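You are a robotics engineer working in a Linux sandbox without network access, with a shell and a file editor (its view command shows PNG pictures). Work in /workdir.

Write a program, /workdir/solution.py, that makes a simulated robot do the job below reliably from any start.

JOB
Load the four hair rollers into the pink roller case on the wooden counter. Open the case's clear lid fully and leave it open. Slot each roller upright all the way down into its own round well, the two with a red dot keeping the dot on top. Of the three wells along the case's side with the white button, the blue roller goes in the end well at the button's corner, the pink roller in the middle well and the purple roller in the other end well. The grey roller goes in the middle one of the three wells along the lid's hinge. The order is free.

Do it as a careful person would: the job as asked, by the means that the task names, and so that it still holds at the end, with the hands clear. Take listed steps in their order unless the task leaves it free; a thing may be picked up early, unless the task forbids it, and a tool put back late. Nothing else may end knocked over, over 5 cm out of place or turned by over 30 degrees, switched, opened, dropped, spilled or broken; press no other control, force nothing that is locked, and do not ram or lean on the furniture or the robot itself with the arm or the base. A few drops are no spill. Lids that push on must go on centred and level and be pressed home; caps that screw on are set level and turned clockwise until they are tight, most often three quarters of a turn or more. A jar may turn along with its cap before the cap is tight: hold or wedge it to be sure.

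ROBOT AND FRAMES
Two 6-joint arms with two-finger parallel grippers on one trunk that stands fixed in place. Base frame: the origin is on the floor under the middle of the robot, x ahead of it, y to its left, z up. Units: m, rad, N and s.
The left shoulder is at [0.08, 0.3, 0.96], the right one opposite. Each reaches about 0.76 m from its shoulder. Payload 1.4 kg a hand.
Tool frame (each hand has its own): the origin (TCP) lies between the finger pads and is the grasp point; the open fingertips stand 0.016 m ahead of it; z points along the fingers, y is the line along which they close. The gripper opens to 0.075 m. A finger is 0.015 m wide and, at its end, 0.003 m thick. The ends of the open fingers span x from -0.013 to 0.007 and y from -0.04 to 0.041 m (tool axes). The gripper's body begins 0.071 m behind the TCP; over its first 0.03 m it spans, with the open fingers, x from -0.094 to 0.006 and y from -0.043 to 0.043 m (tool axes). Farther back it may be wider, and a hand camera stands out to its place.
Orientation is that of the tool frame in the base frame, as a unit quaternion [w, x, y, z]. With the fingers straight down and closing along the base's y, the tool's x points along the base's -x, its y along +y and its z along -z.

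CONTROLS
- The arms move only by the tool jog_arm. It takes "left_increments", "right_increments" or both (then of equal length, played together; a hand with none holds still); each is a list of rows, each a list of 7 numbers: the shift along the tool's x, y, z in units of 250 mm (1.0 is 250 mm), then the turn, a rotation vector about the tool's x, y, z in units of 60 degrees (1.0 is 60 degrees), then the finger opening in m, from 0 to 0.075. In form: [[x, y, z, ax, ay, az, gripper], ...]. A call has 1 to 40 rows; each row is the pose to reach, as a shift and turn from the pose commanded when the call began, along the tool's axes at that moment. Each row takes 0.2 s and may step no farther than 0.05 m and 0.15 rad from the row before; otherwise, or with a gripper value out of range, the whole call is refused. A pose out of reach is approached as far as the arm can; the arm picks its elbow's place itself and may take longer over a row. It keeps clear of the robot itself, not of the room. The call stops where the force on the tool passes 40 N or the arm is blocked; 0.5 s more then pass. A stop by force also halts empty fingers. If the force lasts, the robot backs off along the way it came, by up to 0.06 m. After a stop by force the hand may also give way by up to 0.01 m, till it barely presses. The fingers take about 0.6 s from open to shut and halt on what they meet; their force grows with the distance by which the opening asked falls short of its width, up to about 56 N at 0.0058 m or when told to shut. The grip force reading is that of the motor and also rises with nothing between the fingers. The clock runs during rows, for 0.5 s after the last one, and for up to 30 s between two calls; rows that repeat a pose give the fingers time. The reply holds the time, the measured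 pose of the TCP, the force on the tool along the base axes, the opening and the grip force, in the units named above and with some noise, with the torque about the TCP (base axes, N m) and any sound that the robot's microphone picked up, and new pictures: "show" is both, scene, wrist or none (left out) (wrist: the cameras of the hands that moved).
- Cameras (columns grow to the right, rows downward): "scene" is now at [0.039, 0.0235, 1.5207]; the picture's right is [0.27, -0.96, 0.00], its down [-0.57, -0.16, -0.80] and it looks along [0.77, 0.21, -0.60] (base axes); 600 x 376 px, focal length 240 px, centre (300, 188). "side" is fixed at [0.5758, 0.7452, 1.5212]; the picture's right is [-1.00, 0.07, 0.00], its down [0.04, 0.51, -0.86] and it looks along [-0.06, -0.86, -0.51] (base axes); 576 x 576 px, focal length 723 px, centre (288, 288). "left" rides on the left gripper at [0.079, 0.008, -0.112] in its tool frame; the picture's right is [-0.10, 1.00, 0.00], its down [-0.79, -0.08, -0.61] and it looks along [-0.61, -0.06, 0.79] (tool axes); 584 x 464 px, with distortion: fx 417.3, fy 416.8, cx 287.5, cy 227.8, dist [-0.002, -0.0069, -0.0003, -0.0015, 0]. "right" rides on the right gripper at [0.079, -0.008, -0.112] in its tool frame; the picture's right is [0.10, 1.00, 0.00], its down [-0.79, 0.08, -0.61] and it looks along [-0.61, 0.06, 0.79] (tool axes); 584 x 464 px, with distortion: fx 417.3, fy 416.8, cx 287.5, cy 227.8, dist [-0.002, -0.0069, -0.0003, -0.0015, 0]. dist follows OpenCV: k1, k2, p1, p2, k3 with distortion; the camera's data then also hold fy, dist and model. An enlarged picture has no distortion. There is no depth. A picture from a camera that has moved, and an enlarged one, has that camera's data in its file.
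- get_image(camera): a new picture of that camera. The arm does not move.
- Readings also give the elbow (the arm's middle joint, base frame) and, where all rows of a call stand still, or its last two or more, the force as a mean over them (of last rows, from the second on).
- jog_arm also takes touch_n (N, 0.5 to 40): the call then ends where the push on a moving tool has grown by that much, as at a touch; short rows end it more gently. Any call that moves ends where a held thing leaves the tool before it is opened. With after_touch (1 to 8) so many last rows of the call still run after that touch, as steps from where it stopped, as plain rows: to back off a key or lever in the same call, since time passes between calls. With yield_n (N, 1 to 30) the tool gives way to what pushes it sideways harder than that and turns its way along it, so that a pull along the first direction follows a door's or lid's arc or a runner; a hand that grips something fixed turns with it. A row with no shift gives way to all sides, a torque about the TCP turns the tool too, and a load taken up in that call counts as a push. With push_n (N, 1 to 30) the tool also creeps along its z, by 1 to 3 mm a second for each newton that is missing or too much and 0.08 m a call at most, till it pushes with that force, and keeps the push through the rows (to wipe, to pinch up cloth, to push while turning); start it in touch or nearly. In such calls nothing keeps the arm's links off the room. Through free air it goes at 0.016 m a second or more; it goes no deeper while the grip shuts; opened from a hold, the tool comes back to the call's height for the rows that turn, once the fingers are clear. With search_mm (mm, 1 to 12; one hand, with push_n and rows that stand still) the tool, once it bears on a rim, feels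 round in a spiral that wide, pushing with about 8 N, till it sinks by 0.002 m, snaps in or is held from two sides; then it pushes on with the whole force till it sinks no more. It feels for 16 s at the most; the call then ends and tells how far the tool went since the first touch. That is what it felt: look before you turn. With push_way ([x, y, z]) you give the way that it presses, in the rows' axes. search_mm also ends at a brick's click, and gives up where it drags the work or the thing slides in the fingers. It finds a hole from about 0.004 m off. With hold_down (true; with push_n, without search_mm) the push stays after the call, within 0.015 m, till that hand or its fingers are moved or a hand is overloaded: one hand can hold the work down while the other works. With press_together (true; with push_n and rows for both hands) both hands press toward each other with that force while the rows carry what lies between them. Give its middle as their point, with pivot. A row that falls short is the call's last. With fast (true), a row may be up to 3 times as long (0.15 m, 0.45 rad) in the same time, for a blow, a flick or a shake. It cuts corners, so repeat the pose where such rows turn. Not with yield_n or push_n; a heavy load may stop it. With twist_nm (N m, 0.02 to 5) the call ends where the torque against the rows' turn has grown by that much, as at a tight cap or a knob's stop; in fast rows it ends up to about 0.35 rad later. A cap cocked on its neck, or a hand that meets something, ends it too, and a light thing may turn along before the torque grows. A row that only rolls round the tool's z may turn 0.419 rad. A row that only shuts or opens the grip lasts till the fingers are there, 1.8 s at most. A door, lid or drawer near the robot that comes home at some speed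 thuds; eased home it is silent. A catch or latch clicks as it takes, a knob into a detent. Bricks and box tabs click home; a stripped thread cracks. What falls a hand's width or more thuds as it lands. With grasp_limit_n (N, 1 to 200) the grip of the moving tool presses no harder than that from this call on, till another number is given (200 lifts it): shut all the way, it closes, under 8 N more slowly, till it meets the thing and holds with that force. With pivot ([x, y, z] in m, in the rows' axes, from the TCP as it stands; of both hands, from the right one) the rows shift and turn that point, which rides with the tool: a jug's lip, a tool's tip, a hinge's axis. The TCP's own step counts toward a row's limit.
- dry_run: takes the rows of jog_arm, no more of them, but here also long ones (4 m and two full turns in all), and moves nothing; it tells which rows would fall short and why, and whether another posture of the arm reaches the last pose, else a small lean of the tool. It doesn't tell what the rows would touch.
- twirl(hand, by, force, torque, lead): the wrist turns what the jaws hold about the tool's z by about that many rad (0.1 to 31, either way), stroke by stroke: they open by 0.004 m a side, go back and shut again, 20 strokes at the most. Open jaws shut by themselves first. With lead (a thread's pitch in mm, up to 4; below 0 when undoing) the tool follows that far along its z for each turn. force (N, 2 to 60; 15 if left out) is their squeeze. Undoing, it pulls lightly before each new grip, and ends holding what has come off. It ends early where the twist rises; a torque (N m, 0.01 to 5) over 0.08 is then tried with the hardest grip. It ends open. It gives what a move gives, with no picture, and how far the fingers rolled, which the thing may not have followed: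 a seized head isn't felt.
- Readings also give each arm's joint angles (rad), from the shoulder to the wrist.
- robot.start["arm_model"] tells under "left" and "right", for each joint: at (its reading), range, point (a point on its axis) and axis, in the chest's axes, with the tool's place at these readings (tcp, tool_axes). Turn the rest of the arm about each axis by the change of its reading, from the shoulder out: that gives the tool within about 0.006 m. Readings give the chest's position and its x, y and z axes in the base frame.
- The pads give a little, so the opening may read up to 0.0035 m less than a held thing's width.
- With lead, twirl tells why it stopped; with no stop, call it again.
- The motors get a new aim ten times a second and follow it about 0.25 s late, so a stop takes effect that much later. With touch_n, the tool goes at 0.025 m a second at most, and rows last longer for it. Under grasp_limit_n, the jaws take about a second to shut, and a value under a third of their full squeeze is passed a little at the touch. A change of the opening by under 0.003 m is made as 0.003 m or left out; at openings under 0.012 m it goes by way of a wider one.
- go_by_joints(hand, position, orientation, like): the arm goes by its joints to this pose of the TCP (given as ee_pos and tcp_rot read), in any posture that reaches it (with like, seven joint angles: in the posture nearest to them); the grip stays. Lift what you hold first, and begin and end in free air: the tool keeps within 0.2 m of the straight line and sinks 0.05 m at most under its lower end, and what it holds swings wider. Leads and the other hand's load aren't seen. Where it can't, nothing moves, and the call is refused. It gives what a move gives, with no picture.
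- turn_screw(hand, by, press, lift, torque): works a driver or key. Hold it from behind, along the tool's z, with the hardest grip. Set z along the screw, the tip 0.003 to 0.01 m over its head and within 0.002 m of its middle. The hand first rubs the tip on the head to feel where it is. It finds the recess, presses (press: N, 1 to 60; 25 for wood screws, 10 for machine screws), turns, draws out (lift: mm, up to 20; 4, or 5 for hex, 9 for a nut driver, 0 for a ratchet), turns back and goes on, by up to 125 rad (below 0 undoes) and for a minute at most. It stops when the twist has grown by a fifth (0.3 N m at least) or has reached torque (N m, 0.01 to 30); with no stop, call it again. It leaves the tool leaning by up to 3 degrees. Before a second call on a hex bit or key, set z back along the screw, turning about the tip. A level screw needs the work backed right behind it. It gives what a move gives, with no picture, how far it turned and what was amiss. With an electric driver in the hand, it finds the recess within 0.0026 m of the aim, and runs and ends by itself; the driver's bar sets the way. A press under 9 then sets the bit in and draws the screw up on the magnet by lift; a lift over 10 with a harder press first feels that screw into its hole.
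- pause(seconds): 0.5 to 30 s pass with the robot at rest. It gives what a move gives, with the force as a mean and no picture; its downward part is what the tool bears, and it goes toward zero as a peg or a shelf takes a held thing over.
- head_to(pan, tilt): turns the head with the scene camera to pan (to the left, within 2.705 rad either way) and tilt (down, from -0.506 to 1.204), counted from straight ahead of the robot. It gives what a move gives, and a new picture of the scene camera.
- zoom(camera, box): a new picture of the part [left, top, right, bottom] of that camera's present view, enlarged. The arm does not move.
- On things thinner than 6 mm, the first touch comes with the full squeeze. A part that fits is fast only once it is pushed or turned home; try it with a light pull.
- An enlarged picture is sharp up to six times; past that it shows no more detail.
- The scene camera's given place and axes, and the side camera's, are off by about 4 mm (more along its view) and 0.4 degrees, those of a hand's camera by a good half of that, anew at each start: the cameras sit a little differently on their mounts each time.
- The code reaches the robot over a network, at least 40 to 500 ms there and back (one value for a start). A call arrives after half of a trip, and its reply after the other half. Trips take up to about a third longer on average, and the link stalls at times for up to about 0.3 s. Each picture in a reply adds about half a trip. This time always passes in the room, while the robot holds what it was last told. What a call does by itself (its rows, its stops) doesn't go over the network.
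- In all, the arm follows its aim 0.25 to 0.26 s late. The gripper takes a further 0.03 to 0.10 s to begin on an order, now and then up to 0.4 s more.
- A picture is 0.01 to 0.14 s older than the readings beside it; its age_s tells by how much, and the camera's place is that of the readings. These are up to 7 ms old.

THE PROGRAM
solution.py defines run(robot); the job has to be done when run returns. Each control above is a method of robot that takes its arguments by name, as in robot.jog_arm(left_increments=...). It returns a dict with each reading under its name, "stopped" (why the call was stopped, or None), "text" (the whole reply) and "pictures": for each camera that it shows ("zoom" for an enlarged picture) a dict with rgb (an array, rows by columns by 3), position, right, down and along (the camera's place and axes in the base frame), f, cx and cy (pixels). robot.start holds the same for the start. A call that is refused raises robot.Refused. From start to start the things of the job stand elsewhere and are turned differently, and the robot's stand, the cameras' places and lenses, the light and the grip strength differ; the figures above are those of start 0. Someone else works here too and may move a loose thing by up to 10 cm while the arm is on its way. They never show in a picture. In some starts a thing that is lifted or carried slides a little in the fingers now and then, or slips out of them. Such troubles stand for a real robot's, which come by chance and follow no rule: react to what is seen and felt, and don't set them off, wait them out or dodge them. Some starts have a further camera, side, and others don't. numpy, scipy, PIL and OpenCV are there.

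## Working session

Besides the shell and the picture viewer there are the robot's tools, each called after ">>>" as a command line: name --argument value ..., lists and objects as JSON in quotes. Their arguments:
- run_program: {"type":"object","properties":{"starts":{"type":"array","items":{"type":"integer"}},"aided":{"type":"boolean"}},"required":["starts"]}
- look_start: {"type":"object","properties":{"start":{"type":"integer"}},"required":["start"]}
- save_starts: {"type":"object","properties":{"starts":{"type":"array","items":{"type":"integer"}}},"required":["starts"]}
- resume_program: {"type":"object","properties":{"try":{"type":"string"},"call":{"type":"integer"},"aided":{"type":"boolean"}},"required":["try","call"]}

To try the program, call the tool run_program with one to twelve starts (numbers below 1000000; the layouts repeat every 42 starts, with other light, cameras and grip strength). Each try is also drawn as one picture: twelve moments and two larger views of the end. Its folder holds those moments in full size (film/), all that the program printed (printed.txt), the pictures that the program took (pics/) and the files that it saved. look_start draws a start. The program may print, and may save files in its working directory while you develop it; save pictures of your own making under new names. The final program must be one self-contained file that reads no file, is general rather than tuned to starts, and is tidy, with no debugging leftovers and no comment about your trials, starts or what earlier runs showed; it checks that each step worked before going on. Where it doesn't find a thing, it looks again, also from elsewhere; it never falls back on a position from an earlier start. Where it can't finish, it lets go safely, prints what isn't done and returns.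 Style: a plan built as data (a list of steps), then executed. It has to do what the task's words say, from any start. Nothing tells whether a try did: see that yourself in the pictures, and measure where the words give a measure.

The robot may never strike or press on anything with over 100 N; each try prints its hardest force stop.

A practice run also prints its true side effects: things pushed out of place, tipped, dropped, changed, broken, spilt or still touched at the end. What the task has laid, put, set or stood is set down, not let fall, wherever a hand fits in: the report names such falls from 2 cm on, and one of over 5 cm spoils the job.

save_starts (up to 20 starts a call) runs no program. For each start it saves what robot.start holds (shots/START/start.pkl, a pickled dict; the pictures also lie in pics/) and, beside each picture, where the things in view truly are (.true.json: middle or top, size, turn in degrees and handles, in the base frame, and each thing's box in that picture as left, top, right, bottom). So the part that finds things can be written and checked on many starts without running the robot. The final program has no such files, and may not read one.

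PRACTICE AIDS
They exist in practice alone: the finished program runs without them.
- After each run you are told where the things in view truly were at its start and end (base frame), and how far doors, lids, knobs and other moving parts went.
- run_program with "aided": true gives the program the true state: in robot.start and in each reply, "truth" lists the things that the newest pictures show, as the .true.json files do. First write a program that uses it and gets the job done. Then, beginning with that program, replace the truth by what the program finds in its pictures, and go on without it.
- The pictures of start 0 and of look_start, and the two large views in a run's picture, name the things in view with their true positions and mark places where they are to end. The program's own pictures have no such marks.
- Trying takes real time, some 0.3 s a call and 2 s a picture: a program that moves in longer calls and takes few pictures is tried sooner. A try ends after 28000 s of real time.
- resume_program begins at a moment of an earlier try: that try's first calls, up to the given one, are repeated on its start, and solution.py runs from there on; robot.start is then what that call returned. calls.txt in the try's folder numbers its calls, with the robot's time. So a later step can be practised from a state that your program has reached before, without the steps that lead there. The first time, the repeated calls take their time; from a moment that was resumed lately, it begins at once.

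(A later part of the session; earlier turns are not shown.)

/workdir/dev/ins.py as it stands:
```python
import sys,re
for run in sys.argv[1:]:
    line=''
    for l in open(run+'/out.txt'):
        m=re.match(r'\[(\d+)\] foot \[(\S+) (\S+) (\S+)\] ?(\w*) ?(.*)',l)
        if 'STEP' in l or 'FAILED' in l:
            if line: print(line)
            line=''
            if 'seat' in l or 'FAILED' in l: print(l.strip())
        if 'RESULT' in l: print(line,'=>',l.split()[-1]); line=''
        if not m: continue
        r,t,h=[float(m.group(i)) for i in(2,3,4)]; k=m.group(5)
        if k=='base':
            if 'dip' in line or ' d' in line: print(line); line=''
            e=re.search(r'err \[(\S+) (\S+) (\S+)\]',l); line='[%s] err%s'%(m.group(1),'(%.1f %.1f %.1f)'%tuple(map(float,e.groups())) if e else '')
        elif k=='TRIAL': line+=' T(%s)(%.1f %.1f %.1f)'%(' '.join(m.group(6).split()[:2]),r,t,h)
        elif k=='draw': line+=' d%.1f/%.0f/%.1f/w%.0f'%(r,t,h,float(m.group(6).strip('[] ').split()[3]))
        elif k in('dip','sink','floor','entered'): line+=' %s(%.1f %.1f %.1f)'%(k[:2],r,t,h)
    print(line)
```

```bash
cd /workdir && cat src/c_pic.py; cat dev/rec.py
```

```text
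# ---------------------------------------------------------------- the things of the job

# The case's frame lies on the counter under the middle of the wells; x runs from the button's side to the hinge.
WELLS = np.array([[x, y] for x in (-0.026, 0.026) for y in (-0.06, 0.0, 0.06)])
WELL_RADIUS, RIM_RADIUS, FLOOR, RIM = 0.0205, 0.0215, 0.035, 0.057
DEPTH = RIM - FLOOR
BUTTON = np.array([-0.072, -0.05, 0.018])
HINGE = np.array([0.062, 0.0, 0.11])
LID_STOP = 105.0
# Boxes as (middle, half size). The lid's frame lies on the hinge.
CASE_BOXES = [((0, 0, 0.0175), (0.067, 0.105, 0.0175)), ((0, 0, 0.046), (0.048, 0.082, 0.011)),
              ((0.063, 0, 0.055), (0.004, 0.1, 0.055)), (BUTTON, (0.006, 0.008, 0.008))]
TAB = ((-0.135, 0, -0.037), (0.005, 0.02, 0.002))
LID_BOXES = [((-0.0645, 0, 0), (0.0645, 0.11, 0.002)), ((-0.128, 0, -0.036), (0.001, 0.11, 0.036)), TAB,
             ((-0.0645, 0.109, -0.036), (0.0645, 0.001, 0.036)), ((-0.0645, -0.109, -0.036), (0.0645, 0.001, 0.036))]
LENGTH, RIB_DEPTH = 0.06, 0.001
COUNTER_HEIGHT = 0.85
PINK, WOOD = 10.0, -61.0


@dataclass(frozen=True)
class Roller:
    """A roller's frame lies in its middle, with z towards the end that belongs on top."""
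    name: str
    radius: float
    ribs: int
    hue: float | None
    dotted: bool
    well: tuple


ROLLERS = [Roller("grey", 0.018, 7, None, True, (0.026, 0.0)),
           Roller("pink", 0.015, 6, PINK, False, (-0.026, 0.0)),
           Roller("blue", 0.017, 6, 152.0, False, (-0.026, -0.06)),
           Roller("purple", 0.018, 7, 54.0, True, (-0.026, 0.06))]


def lid_frame(case, angle):
    return case @ Pose(HINGE, turn([0, np.radians(angle), 0]))


def along_axis(centre, axis):
    """A frame whose z is the given axis, turned from upright by the shortest way."""
    side = np.cross(UP, axis) + [1e-9, 0, 0]
    return Pose(np.asarray(centre, float), turn(unit(side) * np.arccos(np.clip(axis[2], -1, 1))))


def standing(foot):
    return along_axis(foot + LENGTH / 2 * UP, UP)


def stands(pose):
    return pose.R[2, 2] > 0.98


def flipped(pose):
    return along_axis(pose.p, -pose.R[:, 2])


# ---------------------------------------------------------------- pictures

class Picture:
    """A camera picture with the best known pose of its camera, and the tint that white things have in it."""

    def __init__(self, data, white=None):
        self.data, self.rgb = data, np.asarray(data["rgb"])
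        axes = np.array([data["right"], data["down"], data["along"]]).T
        self.pose = Pose(np.array(data["position"], float), Rotation.from_matrix(axes).as_matrix())
        self.height, self.width = self.rgb.shape[:2]
        self.scale = np.array([data["f"], data.get("fy", data["f"])])
        self.centre = np.array([data["cx"], data["cy"]])
        self.smooth = cv2.GaussianBlur(self.rgb.astype(np.float32), (0, 0), 0.7)
        self.log = np.log(self.smooth + 10)
        self.tint = self.log[..., ::2] - self.log[..., 1:2]
        if white is None:
            pale = (np.linalg.norm(self.tint - [0.03, -0.07], axis=-1) < 0.2) & (self.smooth.max(-1) < 250)
            white = np.median(self.tint[pale & (self.log[..., 1] >= np.median(self.log[pale, 1]))], 0)
        self.white, self.likenesses = white, {}

    def project(self, points):
        local = self.pose.into(points)
        depth = np.maximum(local[..., 2], 0.01)
        x, y = local[..., 0] / depth, local[..., 1] / depth
        if self.data.get("dist") is not None:
            k1, k2, p1, p2, k3 = self.data["dist"]
            r2 = np.minimum(x * x + y * y, 1.5)
            gain = 1 + r2 * (k1 + r2 * (k2 + r2 * k3))
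            x, y = (x * gain + 2 * p1 * x * y + p2 * (r2 + 2 * x * x),
                    y * gain + p1 * (r2 + 2 * y * y) + 2 * p2 * x * y)
        return self.centre + self.scale * np.stack([x, y], -1)

    def on_level(self, pixels, height):
        flat = (np.asarray(pixels, float) - self.centre) / self.scale
        rays = np.concatenate([flat, np.ones_like(flat[..., :1])], -1) @ self.pose.R.T
        return self.pose.p + rays * ((height - self.pose.p[2]) / np.minimum(rays[..., 2:], -1e-3))

    def shows(self, pixels, border=2):
        return ((pixels > border) & (pixels < [self.width - 1 - border, self.height - 1 - border])).all(-1)

    def pixels_per_metre(self, point):
        return self.scale[0] / max(self.pose.into(point)[2], 0.05)

    def likeness(self, hue):
        """How much every pixel looks like a hue in degrees, or like grey if there is none."""
        if hue not in self.likenesses:
            red, blue = np.moveaxis(self.tint - self.white, -1, 0)
            colourful = np.clip((np.hypot(red - 0.02, blue + 0.04) - 0.16) / 0.09, 0, 1)
            apart = (np.degrees(np.arctan2(blue, red)) - (hue or 0) + 180) % 360 - 180
            self.likenesses[hue] = 1 - colourful if hue is None else np.clip((32 - np.abs(apart)) / 12, 0, 1) * colourful
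        return self.likenesses[hue]

    def contrast(self, points, others):
        change = sample(self.log, self.project(points)) - sample(self.log, self.project(others))
        return 1 - np.exp(-(change ** 2).sum(-1) / 0.08)

    def borders(self, hue, inner, outer):
        """How much the picture looks as if a thing of this hue ended between each inner and outer point."""
        pixels = self.project(inner)
        inside, outside = sample(self.likeness(hue), pixels), sample(self.likeness(hue), self.project(outer))
        return inside * (1 - 0.3 * outside) * self.contrast(inner, outer) * self.shows(pixels)


def sample(image, pixels):
    """Interpolated values of an image; beyond its border they are those of the border."""
    flat = np.asarray(pixels, np.float32).reshape(-1, 2)
    padded = np.resize(flat, (len(flat) // 1000 + 1, 1000, 2))
    values = cv2.remap(image, padded, None, cv2.INTER_LINEAR, borderMode=cv2.BORDER_REPLICATE)
    return values.reshape(-1, *image.shape[2:])[:len(flat)].reshape(np.shape(pixels)[:-1] + image.shape[2:])


def swung(pose, twist, pivot):
    R = turn(twist[3:])
    return Pose(pivot + twist[:3] + R @ (pose.p - pivot), R @ pose.R)


def snap(picture, expected, spread, pivot, start, curve, strength, reaches):
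    """Pull a thing's curves on to the marks that they make in a picture.

    The thing lies near the expected pose; spread is the matrix that makes a typical twist about the pivot of six
    numbers of size one. curve(pose) gives points and tangents in the thing's frame, and strength(pixels, normals)
    tells how clear a mark is, from 1 upward for a good one. Returns the pose and which points found their marks.
    """
    def posed(x):
        return swung(expected, spread @ x, pivot)

    x, found = np.array(start, float), np.zeros(0, bool)
    for reach in reaches:
        pose = posed(x)
        points, tangents = curve(pose)
        pixels = picture.project(pose.out(points))
        ways = picture.project(pose.out(points + 1e-4 * tangents)) - pixels
        normals = unit(ways[:, ::-1] * [1, -1] + 1e-12)
        offsets = np.arange(-reach, reach + 0.01, 0.25)
        marks = strength(pixels[:, None] + offsets[:, None] * normals[:, None], normals[:, None])
        best = (np.minimum(marks, 3 + 0.1 * marks) * (1 - 0.3 * (offsets / reach) ** 2)).argmax(1)
        for _ in range(4):
            near = np.clip(best[:, None] + [0, -1, 1], 0, len(offsets) - 1)
            best = near[np.arange(len(best)), np.take_along_axis(marks, near, 1).argmax(1)]
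        clear = marks[np.arange(len(best)), best]
        used = (best > 0) & (best < len(offsets) - 1) & (clear > 0.25) & picture.shows(pixels)
        weights = used * np.sqrt(np.clip(clear, 0, 1))
        targets = pixels + offsets[best, None] * normals

        def apart(x):
            return ((picture.project(posed(x).out(points)) - targets) * normals).sum(1)

        def misfit(x):
            errors = apart(x) / max(0.5, reach / 6)
            return np.r_[weights * np.sign(errors) * np.sqrt(np.log1p(errors ** 2)), 0.7 * x]

        x = least_squares(misfit, x, max_nfev=8).x
        found = used & (np.abs(apart(x)) < 1.0)
    return posed(x), found


# ---------------------------------------------------------------- finding the case

def rim_curves(_pose=None):
    angles = np.tile(np.arange(48) * np.pi / 24, len(WELLS))
    outward = np.c_[np.cos(angles), np.sin(angles), 0 * angles]
    return np.c_[WELLS.repeat(48, 0), 0 * angles + RIM] + RIM_RADIUS * outward, np.cross(UP, outward)


def fit_case(picture, expected, spread, pivot, trials, shift):
    """The case's pose from the bright rims of its wells, and which points of the rims show.

    Each trial (six numbers, as for snap) is slid over the picture by up to so many pixels; the best is refined.
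    """
    points = rim_curves()[0]
    width = 0.0018 * picture.pixels_per_metre(expected.out(RIM * UP))
    green = np.log(picture.rgb[..., 1].astype(np.float32) + 20)
    fine = cv2.GaussianBlur(green, (0, 0), max(0.6, 0.3 * width))
    ridges = fine - cv2.GaussianBlur(green, (0, 0), max(1.8, 1.2 * width))
    coarse = cv2.GaussianBlur(np.clip(ridges, 0, 0.08), (0, 0), 1.5)
    coarse = cv2.copyMakeBorder(coarse - cv2.GaussianBlur(coarse, (0, 0), 8), *[shift] * 4, cv2.BORDER_CONSTANT)
    best = (-np.inf,)
    for trial in trials:
        pixels = picture.project(swung(expected, spread @ trial, pivot).out(points))
        shown = picture.shows(pixels)
        template = np.zeros(green.shape, np.float32)
        np.add.at(template, tuple(np.round(pixels[shown]).astype(int).T[::-1]), 1)
        _, score, _, corner = cv2.minMaxLoc(cv2.matchTemplate(coarse, template, cv2.TM_CCORR))
        if score > best[0]:
            best = (score, trial, shown, pixels[shown] + corner - shift)
    _, trial, shown, targets = best

    def misfit(x):
        return np.r_[(picture.project(swung(expected, spread @ x, pivot).out(points[shown])) - targets).ravel() / 5, x]

    def strength(pixels, normals):
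        flanks = [sample(fine, pixels + side * max(2.0, 1.3 * width) * normals) for side in (-1, 1)]
        return sample(ridges, pixels) / 0.1 * (sample(fine, pixels) > np.maximum(*flanks))

    return snap(picture, expected, spread, pivot, least_squares(misfit, trial).x, rim_curves, strength, (6, 4, 3, 2, 2))


# ---------------------------------------------------------------- finding the rollers

def outline(roller, centres, axes, eye, grown=0.0, count=14):
    """Points on the outlines of rollers seen from the eye, and the tangents there."""
    centres, axes = np.atleast_2d(centres)[:, None], np.atleast_2d(axes)[:, None]
    ahead = ((eye - centres) * axes).sum(-1, keepdims=True)
    across = eye - centres - ahead * axes + 1e-9
    towards, sideways = unit(across), np.cross(axes, unit(across))
    limb = np.arccos(np.clip(roller.radius / np.linalg.norm(across, axis=-1, keepdims=True), 0, 1))
    steps = ((np.arange(count) + 0.5) / count * 2 - 1)[:, None]
    points, tangents = [], []
    for side in (-1, 1):
        radius = roller.radius - RIB_DEPTH * np.abs(roller.ribs * (steps + 1) % 2 - 1) + grown
        points.append(centres + steps * LENGTH / 2 * axes + radius * (np.cos(limb) * towards + side * np.sin(limb) * sideways))
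        tangents.append(axes + 0 * steps)
        facing = side * ahead > LENGTH / 2
        angles = np.where(facing, np.pi + (np.pi - limb) * steps, limb * steps)
        radius = roller.radius - RIB_DEPTH + grown
        points.append(centres + side * (LENGTH / 2 + grown) * axes
                      + radius * (np.cos(angles) * towards + np.sin(angles) * sideways))
        tangents.append(np.cos(angles) * sideways - np.sin(angles) * towards)
    return np.concatenate(points, 1), np.concatenate(tangents, 1)


def outline_scores(picture, roller, centres, axes, above=-np.inf, band=0.002):
    """For each of many poses, how well the picture shows the roller there, from 0 to 1."""
    scores = [np.zeros(0)]
    for first in range(0, len(centres), 4000):
        part = slice(first, first + 4000)
        inner, outer = (outline(roller, centres[part], axes[part], picture.pose.p, grown, 8)[0]
                        for grown in (-band, band))
        counted = inner[..., 2] > above
        scores.append((picture.borders(roller.hue, inner, outer) * counted).sum(1) / np.maximum(counted.sum(1), 1))
    return np.concatenate(scores)


def fit_roller(picture, roller, expected, spread, trials=(), above=-np.inf):
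    """A roller's pose from its outline above some height, and the share of that outline that shows.

    The fit starts from the expected pose and from the best few of the trials; spread and trials are as for snap.
    """
    density = picture.pixels_per_metre(expected.p)
    starts = [np.zeros(6)]
    if len(trials):
        twists = trials @ spread.T
        centres, axes = expected.p + twists[:, :3], Rotation.from_rotvec(twists[:, 3:]).apply(expected.R[:, 2])
        scores = outline_scores(picture, roller, centres, axes, above)
        leading = np.argsort(-scores)[:300]
        scores[leading] += outline_scores(picture, roller, centres[leading], axes[leading], above, 0.001)
        for _ in range(3):
            starts.append(trials[scores.argmax()])
            scores[np.linalg.norm((twists - twists[scores.argmax()]) * [1, 1, 1, 0.03, 0.03, 0.03], axis=1) < 0.004] = -1

    def curve(pose):
        points, tangents = outline(roller, np.zeros(3), UP, pose.into(picture.pose.p), count=28)
        heights = pose.out(points[0])[:, 2]
        kept = heights > min(above, np.median(heights))
        return points[0, kept], tangents[0, kept]

    def strength(pixels, normals):
        before, after = (sample(picture.smooth, pixels + side * 0.8 * normals) for side in (-1, 1))
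        step = np.linalg.norm(after - before, axis=-1) / (2.4 * np.sqrt(before.mean((1, 2))[:, None] + 10))
        away = (pixels - pixels.mean((0, 1))).mean(1, keepdims=True)
        outward = normals * np.sign((away * normals).sum(-1, keepdims=True))
        return step * sample(picture.likeness(roller.hue), pixels - max(2, density / 1000) * outward)

    reaches = [max(1.5, round(reach * density)) for reach in (0.003, 0.002, 0.0012, 0.0008)]
    fits = [snap(picture, expected, spread, expected.p, start, curve, strength, reaches) for start in starts]
    shares = np.array([found.mean() for _, found in fits])
    best = (shares + 0.05 * (np.arange(len(fits)) == 0)).argmax()
    return fits[best][0], shares[best]


def end_marks(picture, roller, pose):
    """How clearly the end that faces the camera shows as an end, and how red its middle is."""
    eye = pose.into(picture.pose.p)
    end = np.sign(eye[2]) * LENGTH / 2 * UP
    around = np.array([heading(np.degrees(np.arctan2(eye[1], eye[0])) + angle) for angle in range(-60, 300, 30)])
    middle, ring = end + 0.002 * around, end + (roller.radius - 0.0028) * around
    wall = 0.9 * end + roller.radius * around[:5]
    marks = picture.contrast(pose.out(middle), pose.out(ring)).mean() + picture.contrast(pose.out(ring[:5]), pose.out(wall)).mean()
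    log = sample(picture.log, picture.project(pose.out(middle)))
    return marks / 2, np.median(log[:, 0] - np.maximum(log[:, 1], log[:, 2]))


def find_resting(picture, roller, centres, axes, spread, above=-np.inf):
    """The score and the pose of the likeliest pair of a centre and an axis, refined and with its dotted end told."""
    best, pixels = (0.0, None), picture.project(centres)
    if not picture.shows(pixels).any():
        return best
    blur = 0.005 * picture.pixels_per_metre(centres[picture.shows(pixels)].mean(0))
    coloured = sample(cv2.GaussianBlur(picture.likeness(roller.hue), (0, 0), blur), pixels) > 0.55
    centres = centres[coloured & picture.shows(pixels)]
    centres, axes = centres.repeat(len(axes), 0), np.tile(axes, (len(centres), 1))
    scores = outline_scores(picture, roller, centres, axes, above)
    for _ in range(3):
        if len(scores) and scores.max() > 0.25:
            first = scores.argmax()
            pose, share = fit_roller(picture, roller, along_axis(centres[first], axes[first]), np.diag(spread), (), above)
            marks, red = end_marks(picture, roller, pose)
            if roller.dotted and (red > 0.45) != (pose.into(picture.pose.p)[2] > 0):
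                pose = flipped(pose)
            score = 0.4 * share + 0.4 * outline_scores(picture, roller, [pose.p], [pose.R[:, 2]], above)[0] + 0.2 * marks
            best = max(best, (score, pose), key=itemgetter(0))
            scores[np.linalg.norm(centres - centres[first], axis=1) < 0.008] = 0
    return best


def find_standing(picture, roller, spots):
    return find_resting(picture, roller, spots + LENGTH / 2 * UP, [UP], [0.004, 0.004, 0.0005, 0.005, 0.005, 0])


def find_lying(picture, roller, spots):
    axes = [heading(angle) for angle in range(0, 180, 12)]
    return find_resting(picture, roller, spots[::2] + roller.radius * UP, axes, [0.004, 0.004, 0.0005, 0.005, 0.005, 0.15])


def find_askew(picture, roller, case):
    """A roller that leans in a well or lies on the rims."""
    axes = [tool_axes(azimuth, pitch)[:, 2] * -1 for pitch in range(0, 91, 15)
            for azimuth in np.linspace(0, 360, 1 + pitch // 4, endpoint=False)]
    centres = case.out(grid(span(0.06, 0.003), span(0.096, 0.003), [RIM + 0.014]))
    return find_resting(picture, roller, centres, axes, [0.004] * 3 + [0.15] * 3, case.p[2] + RIM + 0.004)


def lid_angle(picture, case):
    """The lid's angle from where its pink tab shows."""
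    angles, scores = np.arange(-1, LID_STOP + 3, 0.5), []
    middle, half = np.array(TAB)
    middles = middle + grid([0], span(0.006, 0.001), [0])[:, None]
    for angle in angles:
        lid = lid_frame(case, angle)
        up = unit(np.cross(lid.into(picture.pose.p) - middle, [0, 1, 0]))
        height = np.abs(up) @ half
        marks = []
        for grown in (-0.0018, 0.0018):
            sides = grid([-height - grown, height + grown], np.linspace(-0.015, 0.015, 6))
            ends = grid(span(height / 2, height / 2), [-half[1] - grown, half[1] + grown])
            marks.append(lid.out(middles + np.r_[sides, ends] @ [up, [0, 1, 0]]))
        votes = picture.borders(PINK, *marks)
        scores.append(np.prod([part.mean(1) + 0.02 for part in np.split(votes, 3, axis=1)], 0).max())
    scores = np.convolve(scores, [0.25, 0.5, 0.25], "same")
    NOTE("lid scores", scores.max() ** (1 / 3), scores[np.abs(angles - angles[scores.argmax()]) > 8].max() ** (1 / 3))
    return float(np.clip(angles[scores.argmax()], 0, LID_STOP))

import pickle, sys, time, traceback
class Rec:
    """development only: records every call"""
    def __init__(s, robot): s._r=robot; s.start=robot.start; s.Refused=robot.Refused; s.log=[]; s.last=robot.start
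    def __getattr__(s, name):
        f=getattr(s._r,name)
        def g(**k):
            o=f(**k); s.last=o
            s.log.append((name,k,{a:(b if a!='pictures' else {c:{x:y for x,y in p.items() if x!='rgb'} for c,p in b.items()}) for a,b in o.items()}))
            return o
        return g
_out=open('out.txt','w'); _notes=[]
def _f(a):
    if isinstance(a,np.ndarray): return '['+' '.join(('%.1f' if np.abs(a).max()>1.3 else '%.3f')%v for v in a.ravel())+']'
    if isinstance(a,(float,np.floating)): return '%.3f'%a if abs(a)<1 else '%.1f'%a
    if isinstance(a,Step):
        l=[d for d in a.details if isinstance(d,Load)]
        return a.action+':'+a.hand.side[0]+(':%s%d'%(l[0].roller.name,np.degrees(np.arctan2(-l[0].pose.R[0,2],-l[0].pose.R[2,2])).round())+('' if l[0].up is None else 'lay') if l else '')
    if isinstance(a,(tuple,list)): return '('+' '.join(map(_f,a))+')'
    return str(a)
def NOTE(*a):
    extra=''
    if a[0]=='TRIALS':
        if 'trials' in globals(): trials(*a[1:])
        return
    if a[0]=='foot':
        w=sys._getframe(1).f_locals['self']; rad=heading(w.hand.azimuth_to(w.well())); B=np.array([rad,np.cross(UP,rad),UP])
        a=('foot',w.offset()*1000)+a[1:]
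        if REC.last.get('truth') and REC.log[-1][0]=='get_image':
            T=REC.last['truth']
            rs=[r for r in T if r['name'] in('heated roller','hair curler')]; ws=[r for r in T if 'well' in r['name']]
            if rs:
                r=min(rs,key=lambda r:np.linalg.norm(r['centre']-w.hand.pose.p)); _notes.append(('truth',len(REC.log),r,ws))
                if ws: _W[:]=[x for x in _W if x['name'] not in [y['name'] for y in ws]]+ws
                if _W:
                    t=min(_W,key=lambda x:np.linalg.norm(x['top']-w.case.out([*w.load.roller.well,FLOOR])))
                    mine=w.case.into((w.hand.pose@w.load.pose).p)-[*w.load.roller.well,FLOOR]
                    extra=' err '+_f(B@(mine-(np.array(r['centre'])-t['top']))*1000)+' tilt %s'%r['tilt']
    print(f'[{len(REC.log)}]',*map(_f,a),extra,file=_out,flush=True)
_W=[]
_look=Hand.look
def _look2(self):
    p=_look(self); _notes.append(('look',len(REC.log),self.side,p.pose.p,p.pose.R,self.pose.p,self.pose.R)); return p
Hand.look=_look2
_run=run
def run(robot):
    global REC
    REC=Rec(robot)
    try: _run(REC)
    except Exception:
        traceback.print_exc(file=_out); _out.flush(); raise
    finally: pickle.dump((robot.start,REC.log,_notes),open('log.pkl','wb'))
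```

```bash
cd /workdir && python dev/ins.py runs/022_start6 runs/022_start9 runs/022_start20; grep -E "PLAN|FAILED|seated\?|survey" runs/022_start*/out.txt | cut -c1-200
```

```text
[65] STEP (seat:l:grey65)
[102] err(-0.5 -0.9 -0.7) d2.8/-0/22.5/w6 d-0.3/-0/17.7/w10 d-0.6/-0/17.5/w29 d-0.8/-0/17.2/w53 d-0.6/-0/17.3/w69 si(-0.8 -0.2 16.5) si(-0.1 -1.2 12.1) fl(0.7 -1.8 11.8) si(1.0 -2.1 11.4) si(0.8 -2.2 10.7) si(1.4 -2.5 9.6) en(-1.0 -2.8 11.2)
[121] STEP (seat:l:pink52)
[137] err(1.1 0.3 0.5) d6.7/1/28.2/w1 d3.3/1/23.0/w16 d-1.7/1/17.4/w16 d-2.1/1/17.1/w35 d-2.2/1/17.1/w57 si(-2.3 1.2 16.4) si(-1.6 -0.6 11.2) fl(0.6 -2.6 2.3) en(3.5 -4.3 4.9)
[153] STEP (seat:r:blue49)
[171] err(1.8 0.0 0.7) d7.4/-0/25.3/w-12 d2.7/-0/20.1/w-11 d1.8/-0/19.3/w9 d1.5/-0/19.1/w25 d1.0/-0/18.6/w47 d0.9/-0/18.3/w68 d0.4/-0/18.9/w75 d0.4/-0/19.2/w97 si(0.5 0.1 18.2) si(0.5 0.1 16.2) si(1.4 1.1 10.5) fl(3.8 2.4 5.4) si(3.6 2.3 3.3) en(3.6 3.1 4.1)
[192] STEP (seat:l:purple46)
[210] err(1.2 -0.2 0.0) d7.3/1/27.6/w-8 d3.9/1/23.3/w2 d2.9/1/22.8/w16 d0.1/0/21.0/w22 d-0.2/-0/21.1/w40 d-0.1/-0/20.5/w55 si(-0.2 -0.4 19.9) si(0.6 -1.0 14.9) si(1.3 -0.7 11.6) fl(2.6 -1.6 11.6) si(2.1 -1.4 10.8) si(1.9 -1.2 10.0) si(2.5 -1.8 9.2) en(1.7 -1.8 11.5)
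[65] STEP (seat:r:grey61)
[67] FAILED the grey roller was moved
[72] STEP (seat:r:grey61)
[90] err(-1.0 -0.4 1.1) d4.9/-0/22.9/w-8 d4.4/-0/22.2/w10 d3.5/-0/21.7/w22 d2.7/-0/21.4/w38 d1.1/-0/21.0/w47 d0.6/-0/20.4/w57 d-2.4/-0/17.7/w52 d-2.4/-0/17.5/w73 si(-2.4 -0.2 15.6) si(-1.8 -0.3 11.6) fl(-0.3 -0.0 9.5) si(-0.5 0.0 8.8) si(-0.5 -0.9 8.0) si(-0.5 -0.3 6.5) en(-1.1 0.1 6.9)
[112] STEP (seat:r:purple55)
[130] err(0.2 -0.9 1.1) d5.4/-0/25.7/w-5 d3.3/-0/23.0/w6 d1.7/-0/21.5/w20 d-1.1/-1/19.2/w21 d-0.9/-1/17.2/w55 d-1.3/-1/17.0/w66 si(-1.2 -0.4 16.7) si(-1.3 -0.7 14.0) fl(0.3 -0.1 13.8) si(0.4 1.1 13.1) si(0.7 1.2 11.4) si(0.9 3.0 9.9) en(-1.8 2.4 9.8)
[150] STEP (seat:r:pink49)
[166] err(0.5 0.1 0.7) d7.3/-0/21.6/w-9 d7.0/-0/21.3/w14 d0.9/-0/17.1/w6 d-2.9/-0/12.5/w16 fl(2.5 0.3 2.9) en(4.1 0.3 3.8)
[179] STEP (seat:r:blue46)
[195] err(2.1 -0.1 0.0) d6.6/1/20.6/w-21 d3.7/1/18.8/w-8 d1.0/1/14.3/w9 d0.7/1/14.7/w34 d0.1/0/15.6/w45 d-0.3/-0/13.9/w67 fl(0.7 -0.6 1.7) en(1.0 -1.2 2.7)
[65] STEP (seat:l:grey67)
[83] err(0.8 -0.6 1.3) d4.9/-1/24.4/w-16 d3.5/-1/22.3/w2 d2.8/-1/22.0/w16 d-0.1/-1/19.1/w9 d0.1/-1/18.1/w40 d0.0/-1/17.7/w62 d-1.0/-1/17.1/w68 si(-1.2 -1.5 16.3) si(-0.8 -1.5 14.1) si(-0.4 -1.5 12.9) fl(0.5 0.0 13.1) si(0.6 0.2 12.7) si(0.7 0.1 12.0) si(1.0 0.4 11.2) en(1.1 0.2 13.4)
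[105] STEP (seat:l:pink52)
[142] err(0.4 -0.6 0.7) d6.9/0/23.6/w-9 d3.5/0/20.1/w-5 d-1.9/0/14.3/w-4 d-2.3/0/14.0/w20 d-3.1/0/14.5/w34 d-3.4/0/14.5/w54 d-4.4/0/14.3/w65 si(-4.2 0.1 13.3) fl(-0.1 -0.6 1.8) en(0.9 -1.1 2.0)
[159] STEP (seat:l:purple46)
[175] err(0.2 -0.2 0.6) d6.5/-0/27.1/w-9 d1.4/1/22.1/w-8 d-0.3/1/20.5/w4 d-0.5/0/20.3/w20 d-0.4/0/19.9/w47 d-0.9/0/19.7/w69 si(-0.6 0.2 18.1) si(-0.5 -0.9 16.1) si(0.4 -0.6 11.9) fl(1.3 -0.9 10.2) si(1.3 -0.9 9.8) si(1.1 -0.8 8.8) si(1.3 -0.3 7.7) en(0.6 -0.7 9.2)
[196] STEP (seat:r:blue52)
[214] err(2.3 -0.6 0.2) d7.9/1/26.9/w-5 d3.7/1/21.1/w7 d0.5/1/17.8/w12 d0.1/1/17.6/w34 d-0.2/1/17.5/w60 si(-0.1 0.6 16.8) si(0.7 0.3 12.1) fl(2.0 -0.7 3.1) en(2.4 -1.1 4.2)
runs/022_start20/out.txt:[6] survey [0.707 0.034 0.839] 0.002 0.969 lid 1.0 edge 0.478 
runs/022_start20/out.txt:[10] PLAN (calibrate:l calibrate:r) 
runs/022_start20/out.txt:[22] survey [0.707 0.034 0.839] 0.002 0.938 lid 1.0 edge 0.478 
runs/022_start20/out.txt:[34] survey [0.707 0.034 0.839] 0.001 0.948 lid 1.0 edge 0.478 
runs/022_start20/out.txt:[34] PLAN (hook_lid:l push_lid:l seat:l:grey67 seat:l:pink52 seat:l:purple46 seat:r:blue52) 
runs/022_start20/out.txt:[54] survey [0.708 0.034 0.839] 0.001 0.976 lid 73.5 edge 0.478 
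runs/022_start20/out.txt:[65] survey [0.708 0.034 0.839] 0.001 0.958 lid 105.0 edge 0.478 
runs/022_start20/out.txt:[105] survey [0.707 0.034 0.839] 0.001 0.899 lid 105.0 edge 0.478 
runs/022_start20/out.txt:[105] seated? grey 0.983 1.000 0.853 1.6 [0.146 0.332 0.461] 
runs/022_start20/out.txt:[159] survey [0.707 0.034 0.839] 0.001 0.785 lid 105.0 edge 0.478 
runs/022_start20/out.txt:[159] seated? grey 0.983 1.000 0.900 1.7 [0.128 0.365 0.452] 
runs/022_start20/out.txt:[159] seated? pink 0.914 0.864 0.844 0.420 [3.7 -1.3 0.2] 
runs/022_start20/out.txt:[196] survey [0.707 0.034 0.839] 0.001 0.694 lid 105.0 edge 0.478 
runs/022_start20/out.txt:[196] seated? grey 0.983 1.000 0.903 1.7 [0.120 0.511 0.437] 
runs/022_start20/out.txt:[196] seated? pink 0.914 0.873 0.871 0.433 [3.7 -1.3 0.2] 
runs/022_start20/out.txt:[196] seated? purple 0.879 0.904 0.888 1.6 [1.124 0.391 0.261] 
runs/022_start20/out.txt:[230] survey [0.707 0.034 0.839] 0.000 0.559 lid 105.0 edge 0.478 
runs/022_start20/out.txt:[230] seated? grey 0.966 1.000 0.914 1.7 [0.068 0.514 0.450] 
runs/022_start20/out.txt:[230] seated? pink 0.914 0.861 0.861 0.424 [3.6 -1.2 0.2] 
runs/022_start20/out.txt:[230] seated? blue 0.948 1.000 0.934 -1.5 [1.7 -0.4 -0.2] 
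runs/022_start20/out.txt:[230] seated? purple 0.879 0.901 0.887 1.6 [1.101 0.410 0.286] 
runs/022_start20/out.txt:[230] PLAN () 
runs/022_start6/out.txt:[6] survey [0.709 -0.007 0.846] -0.005 0.993 lid 0.500 edge 0.479 
runs/022_start6/out.txt:[10] PLAN (calibrate:l calibrate:r) 
runs/022_start6/out.txt:[22] survey [0.709 -0.007 0.846] -0.005 0.990 lid 0.500 edge 0.479 
runs/022_start6/out.txt:[34] survey [0.709 -0.007 0.846] -0.005 0.993 lid 0.500 edge 0.479 
runs/022_start6/out.txt:[34] PLAN (hook_lid:r push_lid:l seat:l:grey65 seat:l:pink52 seat:r:blue49 seat:l:purple46) 
runs/022_start6/out.txt:[54] survey [0.709 -0.007 0.846] -0.005 0.986 lid 73.0 edge 0.479 
runs/022_start6/out.txt:[65] survey [0.709 -0.007 0.846] -0.005 0.986 lid 105.0 edge 0.479 
runs/022_start6/out.txt:[121] survey [0.709 -0.007 0.846] -0.005 0.924 lid 105.0 edge 0.479 
runs/022_start6/out.txt:[121] seated? grey 0.948 1.000 0.843 1.5 [0.813 0.758 0.425] 
runs/022_start6/out.txt:[153] survey [0.708 -0.007 0.846] -0.005 0.830 lid 105.0 edge 0.479 
runs/022_start6/out.txt:[153] seated? grey 0.966 1.000 0.906 1.6 [0.808 0.790 0.398] 
runs/022_start6/out.txt:[153] seated? pink 1.0 0.821 0.825 0.412 [2.0 -3.7 0.2] 
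runs/022_start6/out.txt:[192] survey [0.708 -0.007 0.846] -0.004 0.712 lid 105.0 edge 0.479 
runs/022_start6/out.txt:[192] seated? grey 0.948 1.000 0.891 1.5 [0.619 0.639 0.464] 
runs/022_start6/out.txt:[192] seated? pink 0.983 0.826 0.800 0.425 [1.9 -3.6 0.2] 
runs/022_start6/out.txt:[192] seated? blue 0.966 1.000 0.940 -1.5 [1.5 1.0 -0.2] 
runs/022_start6/out.txt:[231] survey [0.708 -0.007 0.846] -0.003 0.639 lid 105.0 edge 0.479 
runs/022_start6/out.txt:[231] seated? grey 0.966 1.000 0.928 1.6 [0.782 0.690 0.381] 
runs/022_start6/out.txt:[231] seated? pink 0.983 0.830 0.840 0.412 [1.9 -3.6 0.2] 
runs/022_start6/out.txt:[231] seated? blue 0.966 0.999 0.944 -1.5 [1.3 1.1 -0.1] 
runs/022_start6/out.txt:[231] seated? purple 0.845 0.934 0.878 1.5 [0.268 0.110 0.214] 
runs/022_start6/out.txt:[231] PLAN () 
runs/022_start9/out.txt:[6] survey [0.713 -0.055 0.848] 0.002 0.976 lid 0.500 edge 0.483 
runs/022_start9/out.txt:[10] PLAN (calibrate:l calibrate:r) 
runs/022_start9/out.txt:[22] survey [0.713 -0.054 0.848] 0.003 0.979 lid 0.500 edge 0.483 
runs/022_start9/out.txt:[34] survey [0.713 -0.054 0.848] 0.003 0.979 lid 0.500 edge 0.483 
runs/022_start9/out.txt:[34] PLAN (hook_lid:r push_lid:r seat:r:grey61 seat:r:purple55 seat:r:pink49 seat:r:blue46) 
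runs/022_start9/out.txt:[54] survey [0.713 -0.054 0.848] 0.002 0.986 lid 72.5 edge 0.483 
runs/022_start9/out.txt:[65] survey [0.713 -0.054 0.848] 0.002 0.965 lid 104.5 edge 0.483 
runs/022_start9/out.txt:[67] FAILED the grey roller was moved 
runs/022_start9/out.txt:[71] survey [0.713 -0.054 0.848] 0.002 0.972 lid 105.0 edge 0.483 
runs/022_start9/out.txt:[72] PLAN (seat:r:grey61 seat:r:purple55 seat:r:pink49 seat:r:blue46) 
runs/022_start9/out.txt:[112] survey [0.713 -0.055 0.848] 0.002 0.920 lid 104.5 edge 0.483 
runs/022_start9/out.txt:[112] seated? grey 0.983 1.000 0.760 1.6 [0.045 0.078 0.370] 
runs/022_start9/out.txt:[150] survey [0.713 -0.054 0.848] 0.004 0.781 lid 104.5 edge 0.483 
runs/022_start9/out.txt:[150] seated? grey 1.0 1.000 0.866 1.6 [0.134 -0.016 0.314] 
runs/022_start9/out.txt:[150] seated? purple 0.966 0.961 0.939 1.5 [0.470 -0.634 0.182] 
runs/022_start9/out.txt:[179] survey [0.713 -0.054 0.848] 0.004 0.698 lid 104.5 edge 0.483 
runs/022_start9/out.txt:[179] seated? grey 0.983 1.000 0.948 1.6 [0.221 -0.024 0.320] 
runs/022_start9/out.txt:[179] seated? pink 0.914 0.844 0.929 0.414 [3.5 1.8 -0.0] 
runs/022_start9/out.txt:[179] seated? purple 0.948 0.963 0.930 1.5 [0.569 -0.548 0.151] 
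runs/022_start9/out.txt:[210] survey [0.713 -0.055 0.848] 0.004 0.608 lid 105.0 edge 0.483 
runs/022_start9/out.txt:[210] seated? grey 0.983 1.000 0.936 1.6 [0.069 0.046 0.319] 
runs/022_start9/out.txt:[210] seated? pink 0.828 0.840 0.904 0.412 [3.4 1.8 -0.0] 
runs/022_start9/out.txt:[210] seated? blue 0.948 1.000 0.880 -1.5 [1.4 -0.7 -0.3] 
runs/022_start9/out.txt:[210] seated? purple 0.948 0.966 0.943 1.5 [0.493 -0.571 0.159] 
runs/022_start9/out.txt:[210] PLAN () 
```

View /workdir/runs/022_start20/film.png

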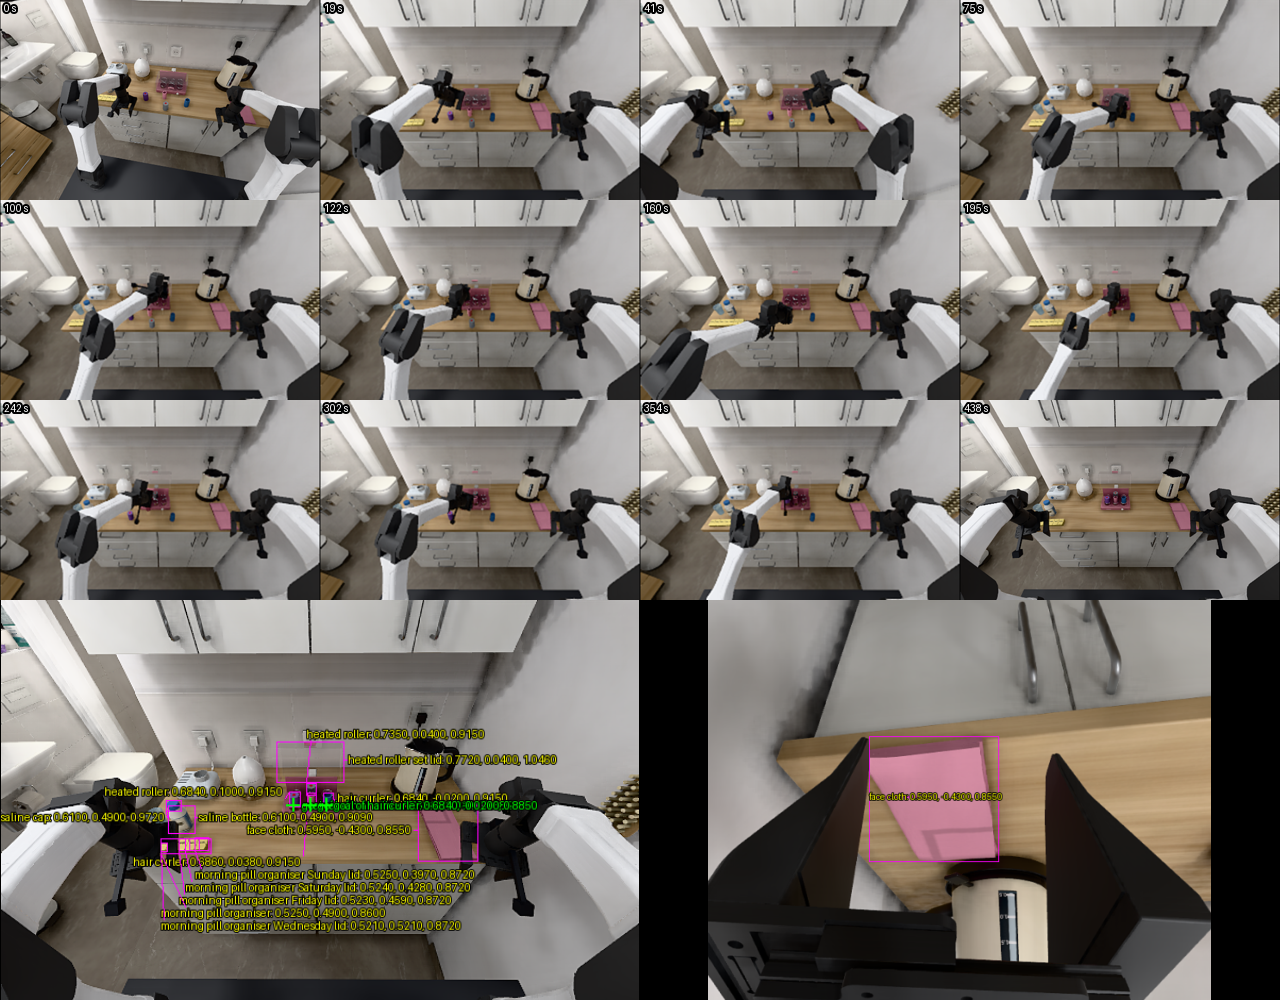

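```bash
cd /workdir && awk -F'[][]' '$2>=65 && $2<=103' runs/022_start6/out.txt | cut -c1-170; echo; awk -F'[][]' '$2>=105 && $2<=143' runs/022_start20/out.txt | cut -c1-170
```

```text
[65] lid scores 0.774 0.589 
[65] survey [0.709 -0.007 0.846] -0.005 0.986 lid 105.0 edge 0.479 
[65] STEP (seat:l:grey65) 
[67] unmoved 0.976 0.976 [0.444 0.288 0.003] 
[67] stays grey 0.604 [0.549 -0.246 -0.262] 
[67] stays pink 0.826 [-0.060 0.003 0.041] 
[67] stays blue 0.904 [0.030 -0.010 -0.159] 
[67] stays purple 0.000 None 
[69] see_loose grey 0.938 [-0.267 -0.459 -1.198] [0.057 -0.056 -0.004] 
[72] see_loose grey 0.848 [-0.964 0.377 0.704] [0.219 -0.294 0.045] 
[73] gap 34.8 
[75] see_held 0.786 [16.5 0.1 10.6] 65.1 
[75] azimuth 2.2 -16.5 
[77] see_case 0.524 [0.489 -1.016 -0.100] [-0.113 -0.110 -0.390] 
[77] see_held 0.839 [16.4 0.0 11.2] 65.8 
[77] foot [-146.9 -14.1 43.5]  err [0.825 -0.799 -0.227] tilt 4
[79] see_case 0.576 [1.8 -1.3 1.4] [-0.098 -0.225 -0.032] 
[79] see_held 0.857 [16.5 0.1 10.5] 65.0 
[79] foot [-68.5 1.9 32.1] base -2.3 shoulder 103.1 wrist -431.9  err [-0.502 0.044 0.235] tilt 5
[81] see_held 0.821 [16.5 0.1 10.8] 65.7 
[81] foot [7.0 2.5 37.3] base 2.8 shoulder 7.3 wrist 33.1  err [0.066 0.228 0.441] tilt 14
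[83] see_held 0.830 [16.5 0.1 10.8] 65.8 
[83] foot [7.0 -0.0 34.4] base 0.394 shoulder 4.0 wrist 34.9  err [-0.601 -0.446 -0.425] tilt 14
[85] see_held 0.848 [16.5 0.1 10.9] 66.3 
[85] foot [6.6 -0.3 27.5] base 0.007 shoulder -2.8 wrist 35.3  err [0.397 -0.346 -0.234] tilt 13
[87] see_held 0.866 [16.5 0.1 10.8] 66.3 
[87] foot [6.6 -1.1 29.2] base -0.664 shoulder -0.795 wrist 34.0  err [-0.1 -0.2 1.5] tilt 13
[89] see_held 0.884 [16.5 0.1 11.0] 66.0 
[89] foot [6.8 -1.6 35.6] base -1.1 shoulder 5.7 wrist 33.1  err [-0.6 0.2 2.8] tilt 14
[91] see_held 0.839 [16.4 0.1 10.6] 64.9 
[91] foot [7.6 -2.2 34.9] base -1.6 shoulder 3.4 wrist 40.1  err [-0.437 -0.403 -0.032] tilt 14
[93] see_held 0.830 [16.4 0.1 10.6] 64.9 
[93] foot [7.7 -0.9 34.1] base -0.387 shoulder 2.3 wrist 41.3  err [-0.299 0.921 0.184] tilt 14
[94] azimuth 2.2 -24.5 
[96] see_case 0.542 [1.9 -0.3 2.8] [-0.224 -0.183 -0.240] 
[96] see_held 0.804 [16.8 0.0 10.5] 66.1 
[96] foot [-65.2 0.9 34.6] base -0.773 shoulder 101.7 wrist -410.4  err [-0.375 -0.540 0.755] tilt 4
[98] see_held 0.795 [16.5 0.1 10.6] 65.2 
[98] foot [11.1 -0.4 47.3] base 0.139 shoulder 10.5 wrist 61.2  err [-0.5 -0.4 -1.7] tilt 15
[100] see_held 0.812 [16.4 0.1 10.7] 65.1 
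[100] foot [11.8 -0.2 38.7] base 0.250 shoulder 0.131 wrist 69.6  err [0.394 -0.192 -1.264] tilt 14
[102] see_held 0.830 [16.4 0.1 10.6] 65.2 
[102] foot [6.2 -0.3 27.9] base -0.070 shoulder -1.1 wrist 30.0  err [-0.531 -0.853 -0.703] tilt 12
[103] foot [2.8 -0.1 22.5] draw [-0.1 0.9 -3.3 6.0 -2.5 -2.5] 

[105] lid scores 0.808 0.587 
[105] survey [0.707 0.034 0.839] 0.001 0.899 lid 105.0 edge 0.478 
[105] seated? grey 0.983 1.000 0.853 1.6 [0.146 0.332 0.461] 
[105] STEP (seat:l:pink52) 
[107] unmoved 0.615 0.615 [0.326 0.277 -0.025] 
[107] stays pink 0.491 [188.8 -69.2 -0.4] 
[107] stays blue 0.925 [0.112 0.007 0.031] 
[107] stays purple 0.503 [0.128 0.037 -0.064] 
[109] see_loose pink 0.973 [-0.2 -1.5 -0.4] [1.1 1.4 -0.0] 
[112] see_loose pink 0.964 [-0.295 0.827 0.367] [0.569 -0.097 0.026] 
[113] gap 28.6 
[115] see_held 0.938 [15.5 -0.2 14.6] 52.2 
[115] azimuth 1.1 -31.2 
[117] see_case 0.528 [0.157 -1.035 1.288] [-0.169 -0.026 -0.080] 
[117] see_held 0.973 [15.5 -0.2 14.6] 52.1 
[117] foot [-93.0 -2.0 44.8]  err [0.521 -0.147 0.527] tilt 9
[119] see_case 0.382 [-0.6 -1.5 0.7] [-0.4 0.3 -1.4] 
[119] see_held 0.911 [15.5 -0.2 14.6] 52.1 
[119] foot [-6.8 0.4 43.4] base 1.1 shoulder 34.9 wrist -54.4  err [1.6 -2.0 -0.0] tilt 10
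[121] see_case 0.479 [0.6 -2.0 0.4] [-0.124 -0.147 -0.341] 
[121] see_held 0.902 [15.5 -0.2 14.6] 52.1 
[121] foot [5.6 1.6 32.0] base 1.7 shoulder 7.1 wrist 16.4  err [0.167 -0.287 0.350] tilt 12
[123] see_case 0.497 [0.3 -2.4 0.5] [-0.048 -0.085 -0.228] 
[123] see_held 0.911 [15.4 -0.2 14.7] 52.1 
[123] foot [11.0 1.4 29.0] base 1.2 shoulder -3.2 wrist 48.3  err [0.528 -0.173 0.229] tilt 13
[125] see_case 0.427 [1.2 -2.6 2.6] [-0.193 -0.364 -0.152] 
[125] see_held 0.929 [15.5 -0.3 14.6] 52.1 
[125] foot [12.9 -0.1 33.8] base -0.323 shoulder -0.412 wrist 58.0  err [0.663 -0.287 0.809] tilt 14
[127] see_case 0.326 [0.0 -2.0 2.2] [-0.340 -0.007 -0.845] 
[127] see_held 0.920 [15.5 -0.3 14.6] 52.3 
[127] foot [14.3 -1.0 39.7] base -1.2 shoulder 4.7 wrist 63.5  err [1.6 -1.5 0.8] tilt 15
[129] see_case 0.323 [-0.260 -0.906 0.743] [-0.390 0.076 -1.143] 
[129] see_held 0.893 [15.5 -0.3 14.7] 52.4 
[129] foot [15.5 -1.1 39.7] base -1.4 shoulder 3.1 wrist 70.4  err [2.8 -1.6 -0.3] tilt 15
[131] see_case 0.462 [1.3 -1.7 0.6] [-0.048 -0.237 -0.084] 
[131] see_held 0.857 [15.5 -0.2 14.6] 52.1 
[131] foot [6.9 0.9 31.0] base 0.896 shoulder 4.2 wrist 24.5  err [0.023 -0.420 0.267] tilt 13
[133] see_case 0.556 [0.859 -1.119 0.567] [-0.031 -0.086 -0.080] 
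[133] see_held 0.918 [15.4 -0.3 14.8] 52.3 
[133] foot [5.3 1.1 26.4] base 1.1 shoulder 0.769 wrist 17.7  err [1.157 -0.318 0.757] tilt 12
[134] azimuth 1.1 -31.2 
[136] see_case 0.347 [-0.2 -1.0 2.6] [-0.481 0.013 -1.060] 
[136] see_held 0.911 [15.5 -0.3 14.5] 52.1 
[136] foot [-6.7 -1.6 42.3] base -1.1 shoulder 33.5 wrist -53.3  err [2.1 -1.7 -0.1] tilt 10
[138] see_case 0.271 [-0.704 -1.243 0.866] [-0.690 0.176 -0.556] 
[138] see_held 0.893 [15.5 -0.3 14.6] 52.4 
[138] foot [12.7 -0.5 43.5] base -0.603 shoulder 11.4 wrist 52.1  err [2.5 -1.6 0.6] tilt 14
[140] see_case 0.375 [0.9 -2.3 0.4] [-0.400 -0.193 -0.444] 
[140] see_held 0.938 [15.5 -0.3 14.7] 52.1 
[140] foot [11.9 0.2 36.2] base 0.013 shoulder 3.9 wrist 50.7  err [1.054 -0.783 0.335] tilt 14
[142] see_case 0.455 [0.8 -2.0 0.5] [-0.236 -0.098 -0.130] 
[142] see_held 0.893 [15.4 -0.3 14.7] 52.2 
[142] foot [11.0 0.3 29.5] base 0.058 shoulder -2.6 wrist 48.3  err [0.398 -0.571 0.708] tilt 13
[143] foot [6.9 0.3 23.6] draw [0.0 -1.2 -3.0 -8.7 -0.1 1.0] 
```

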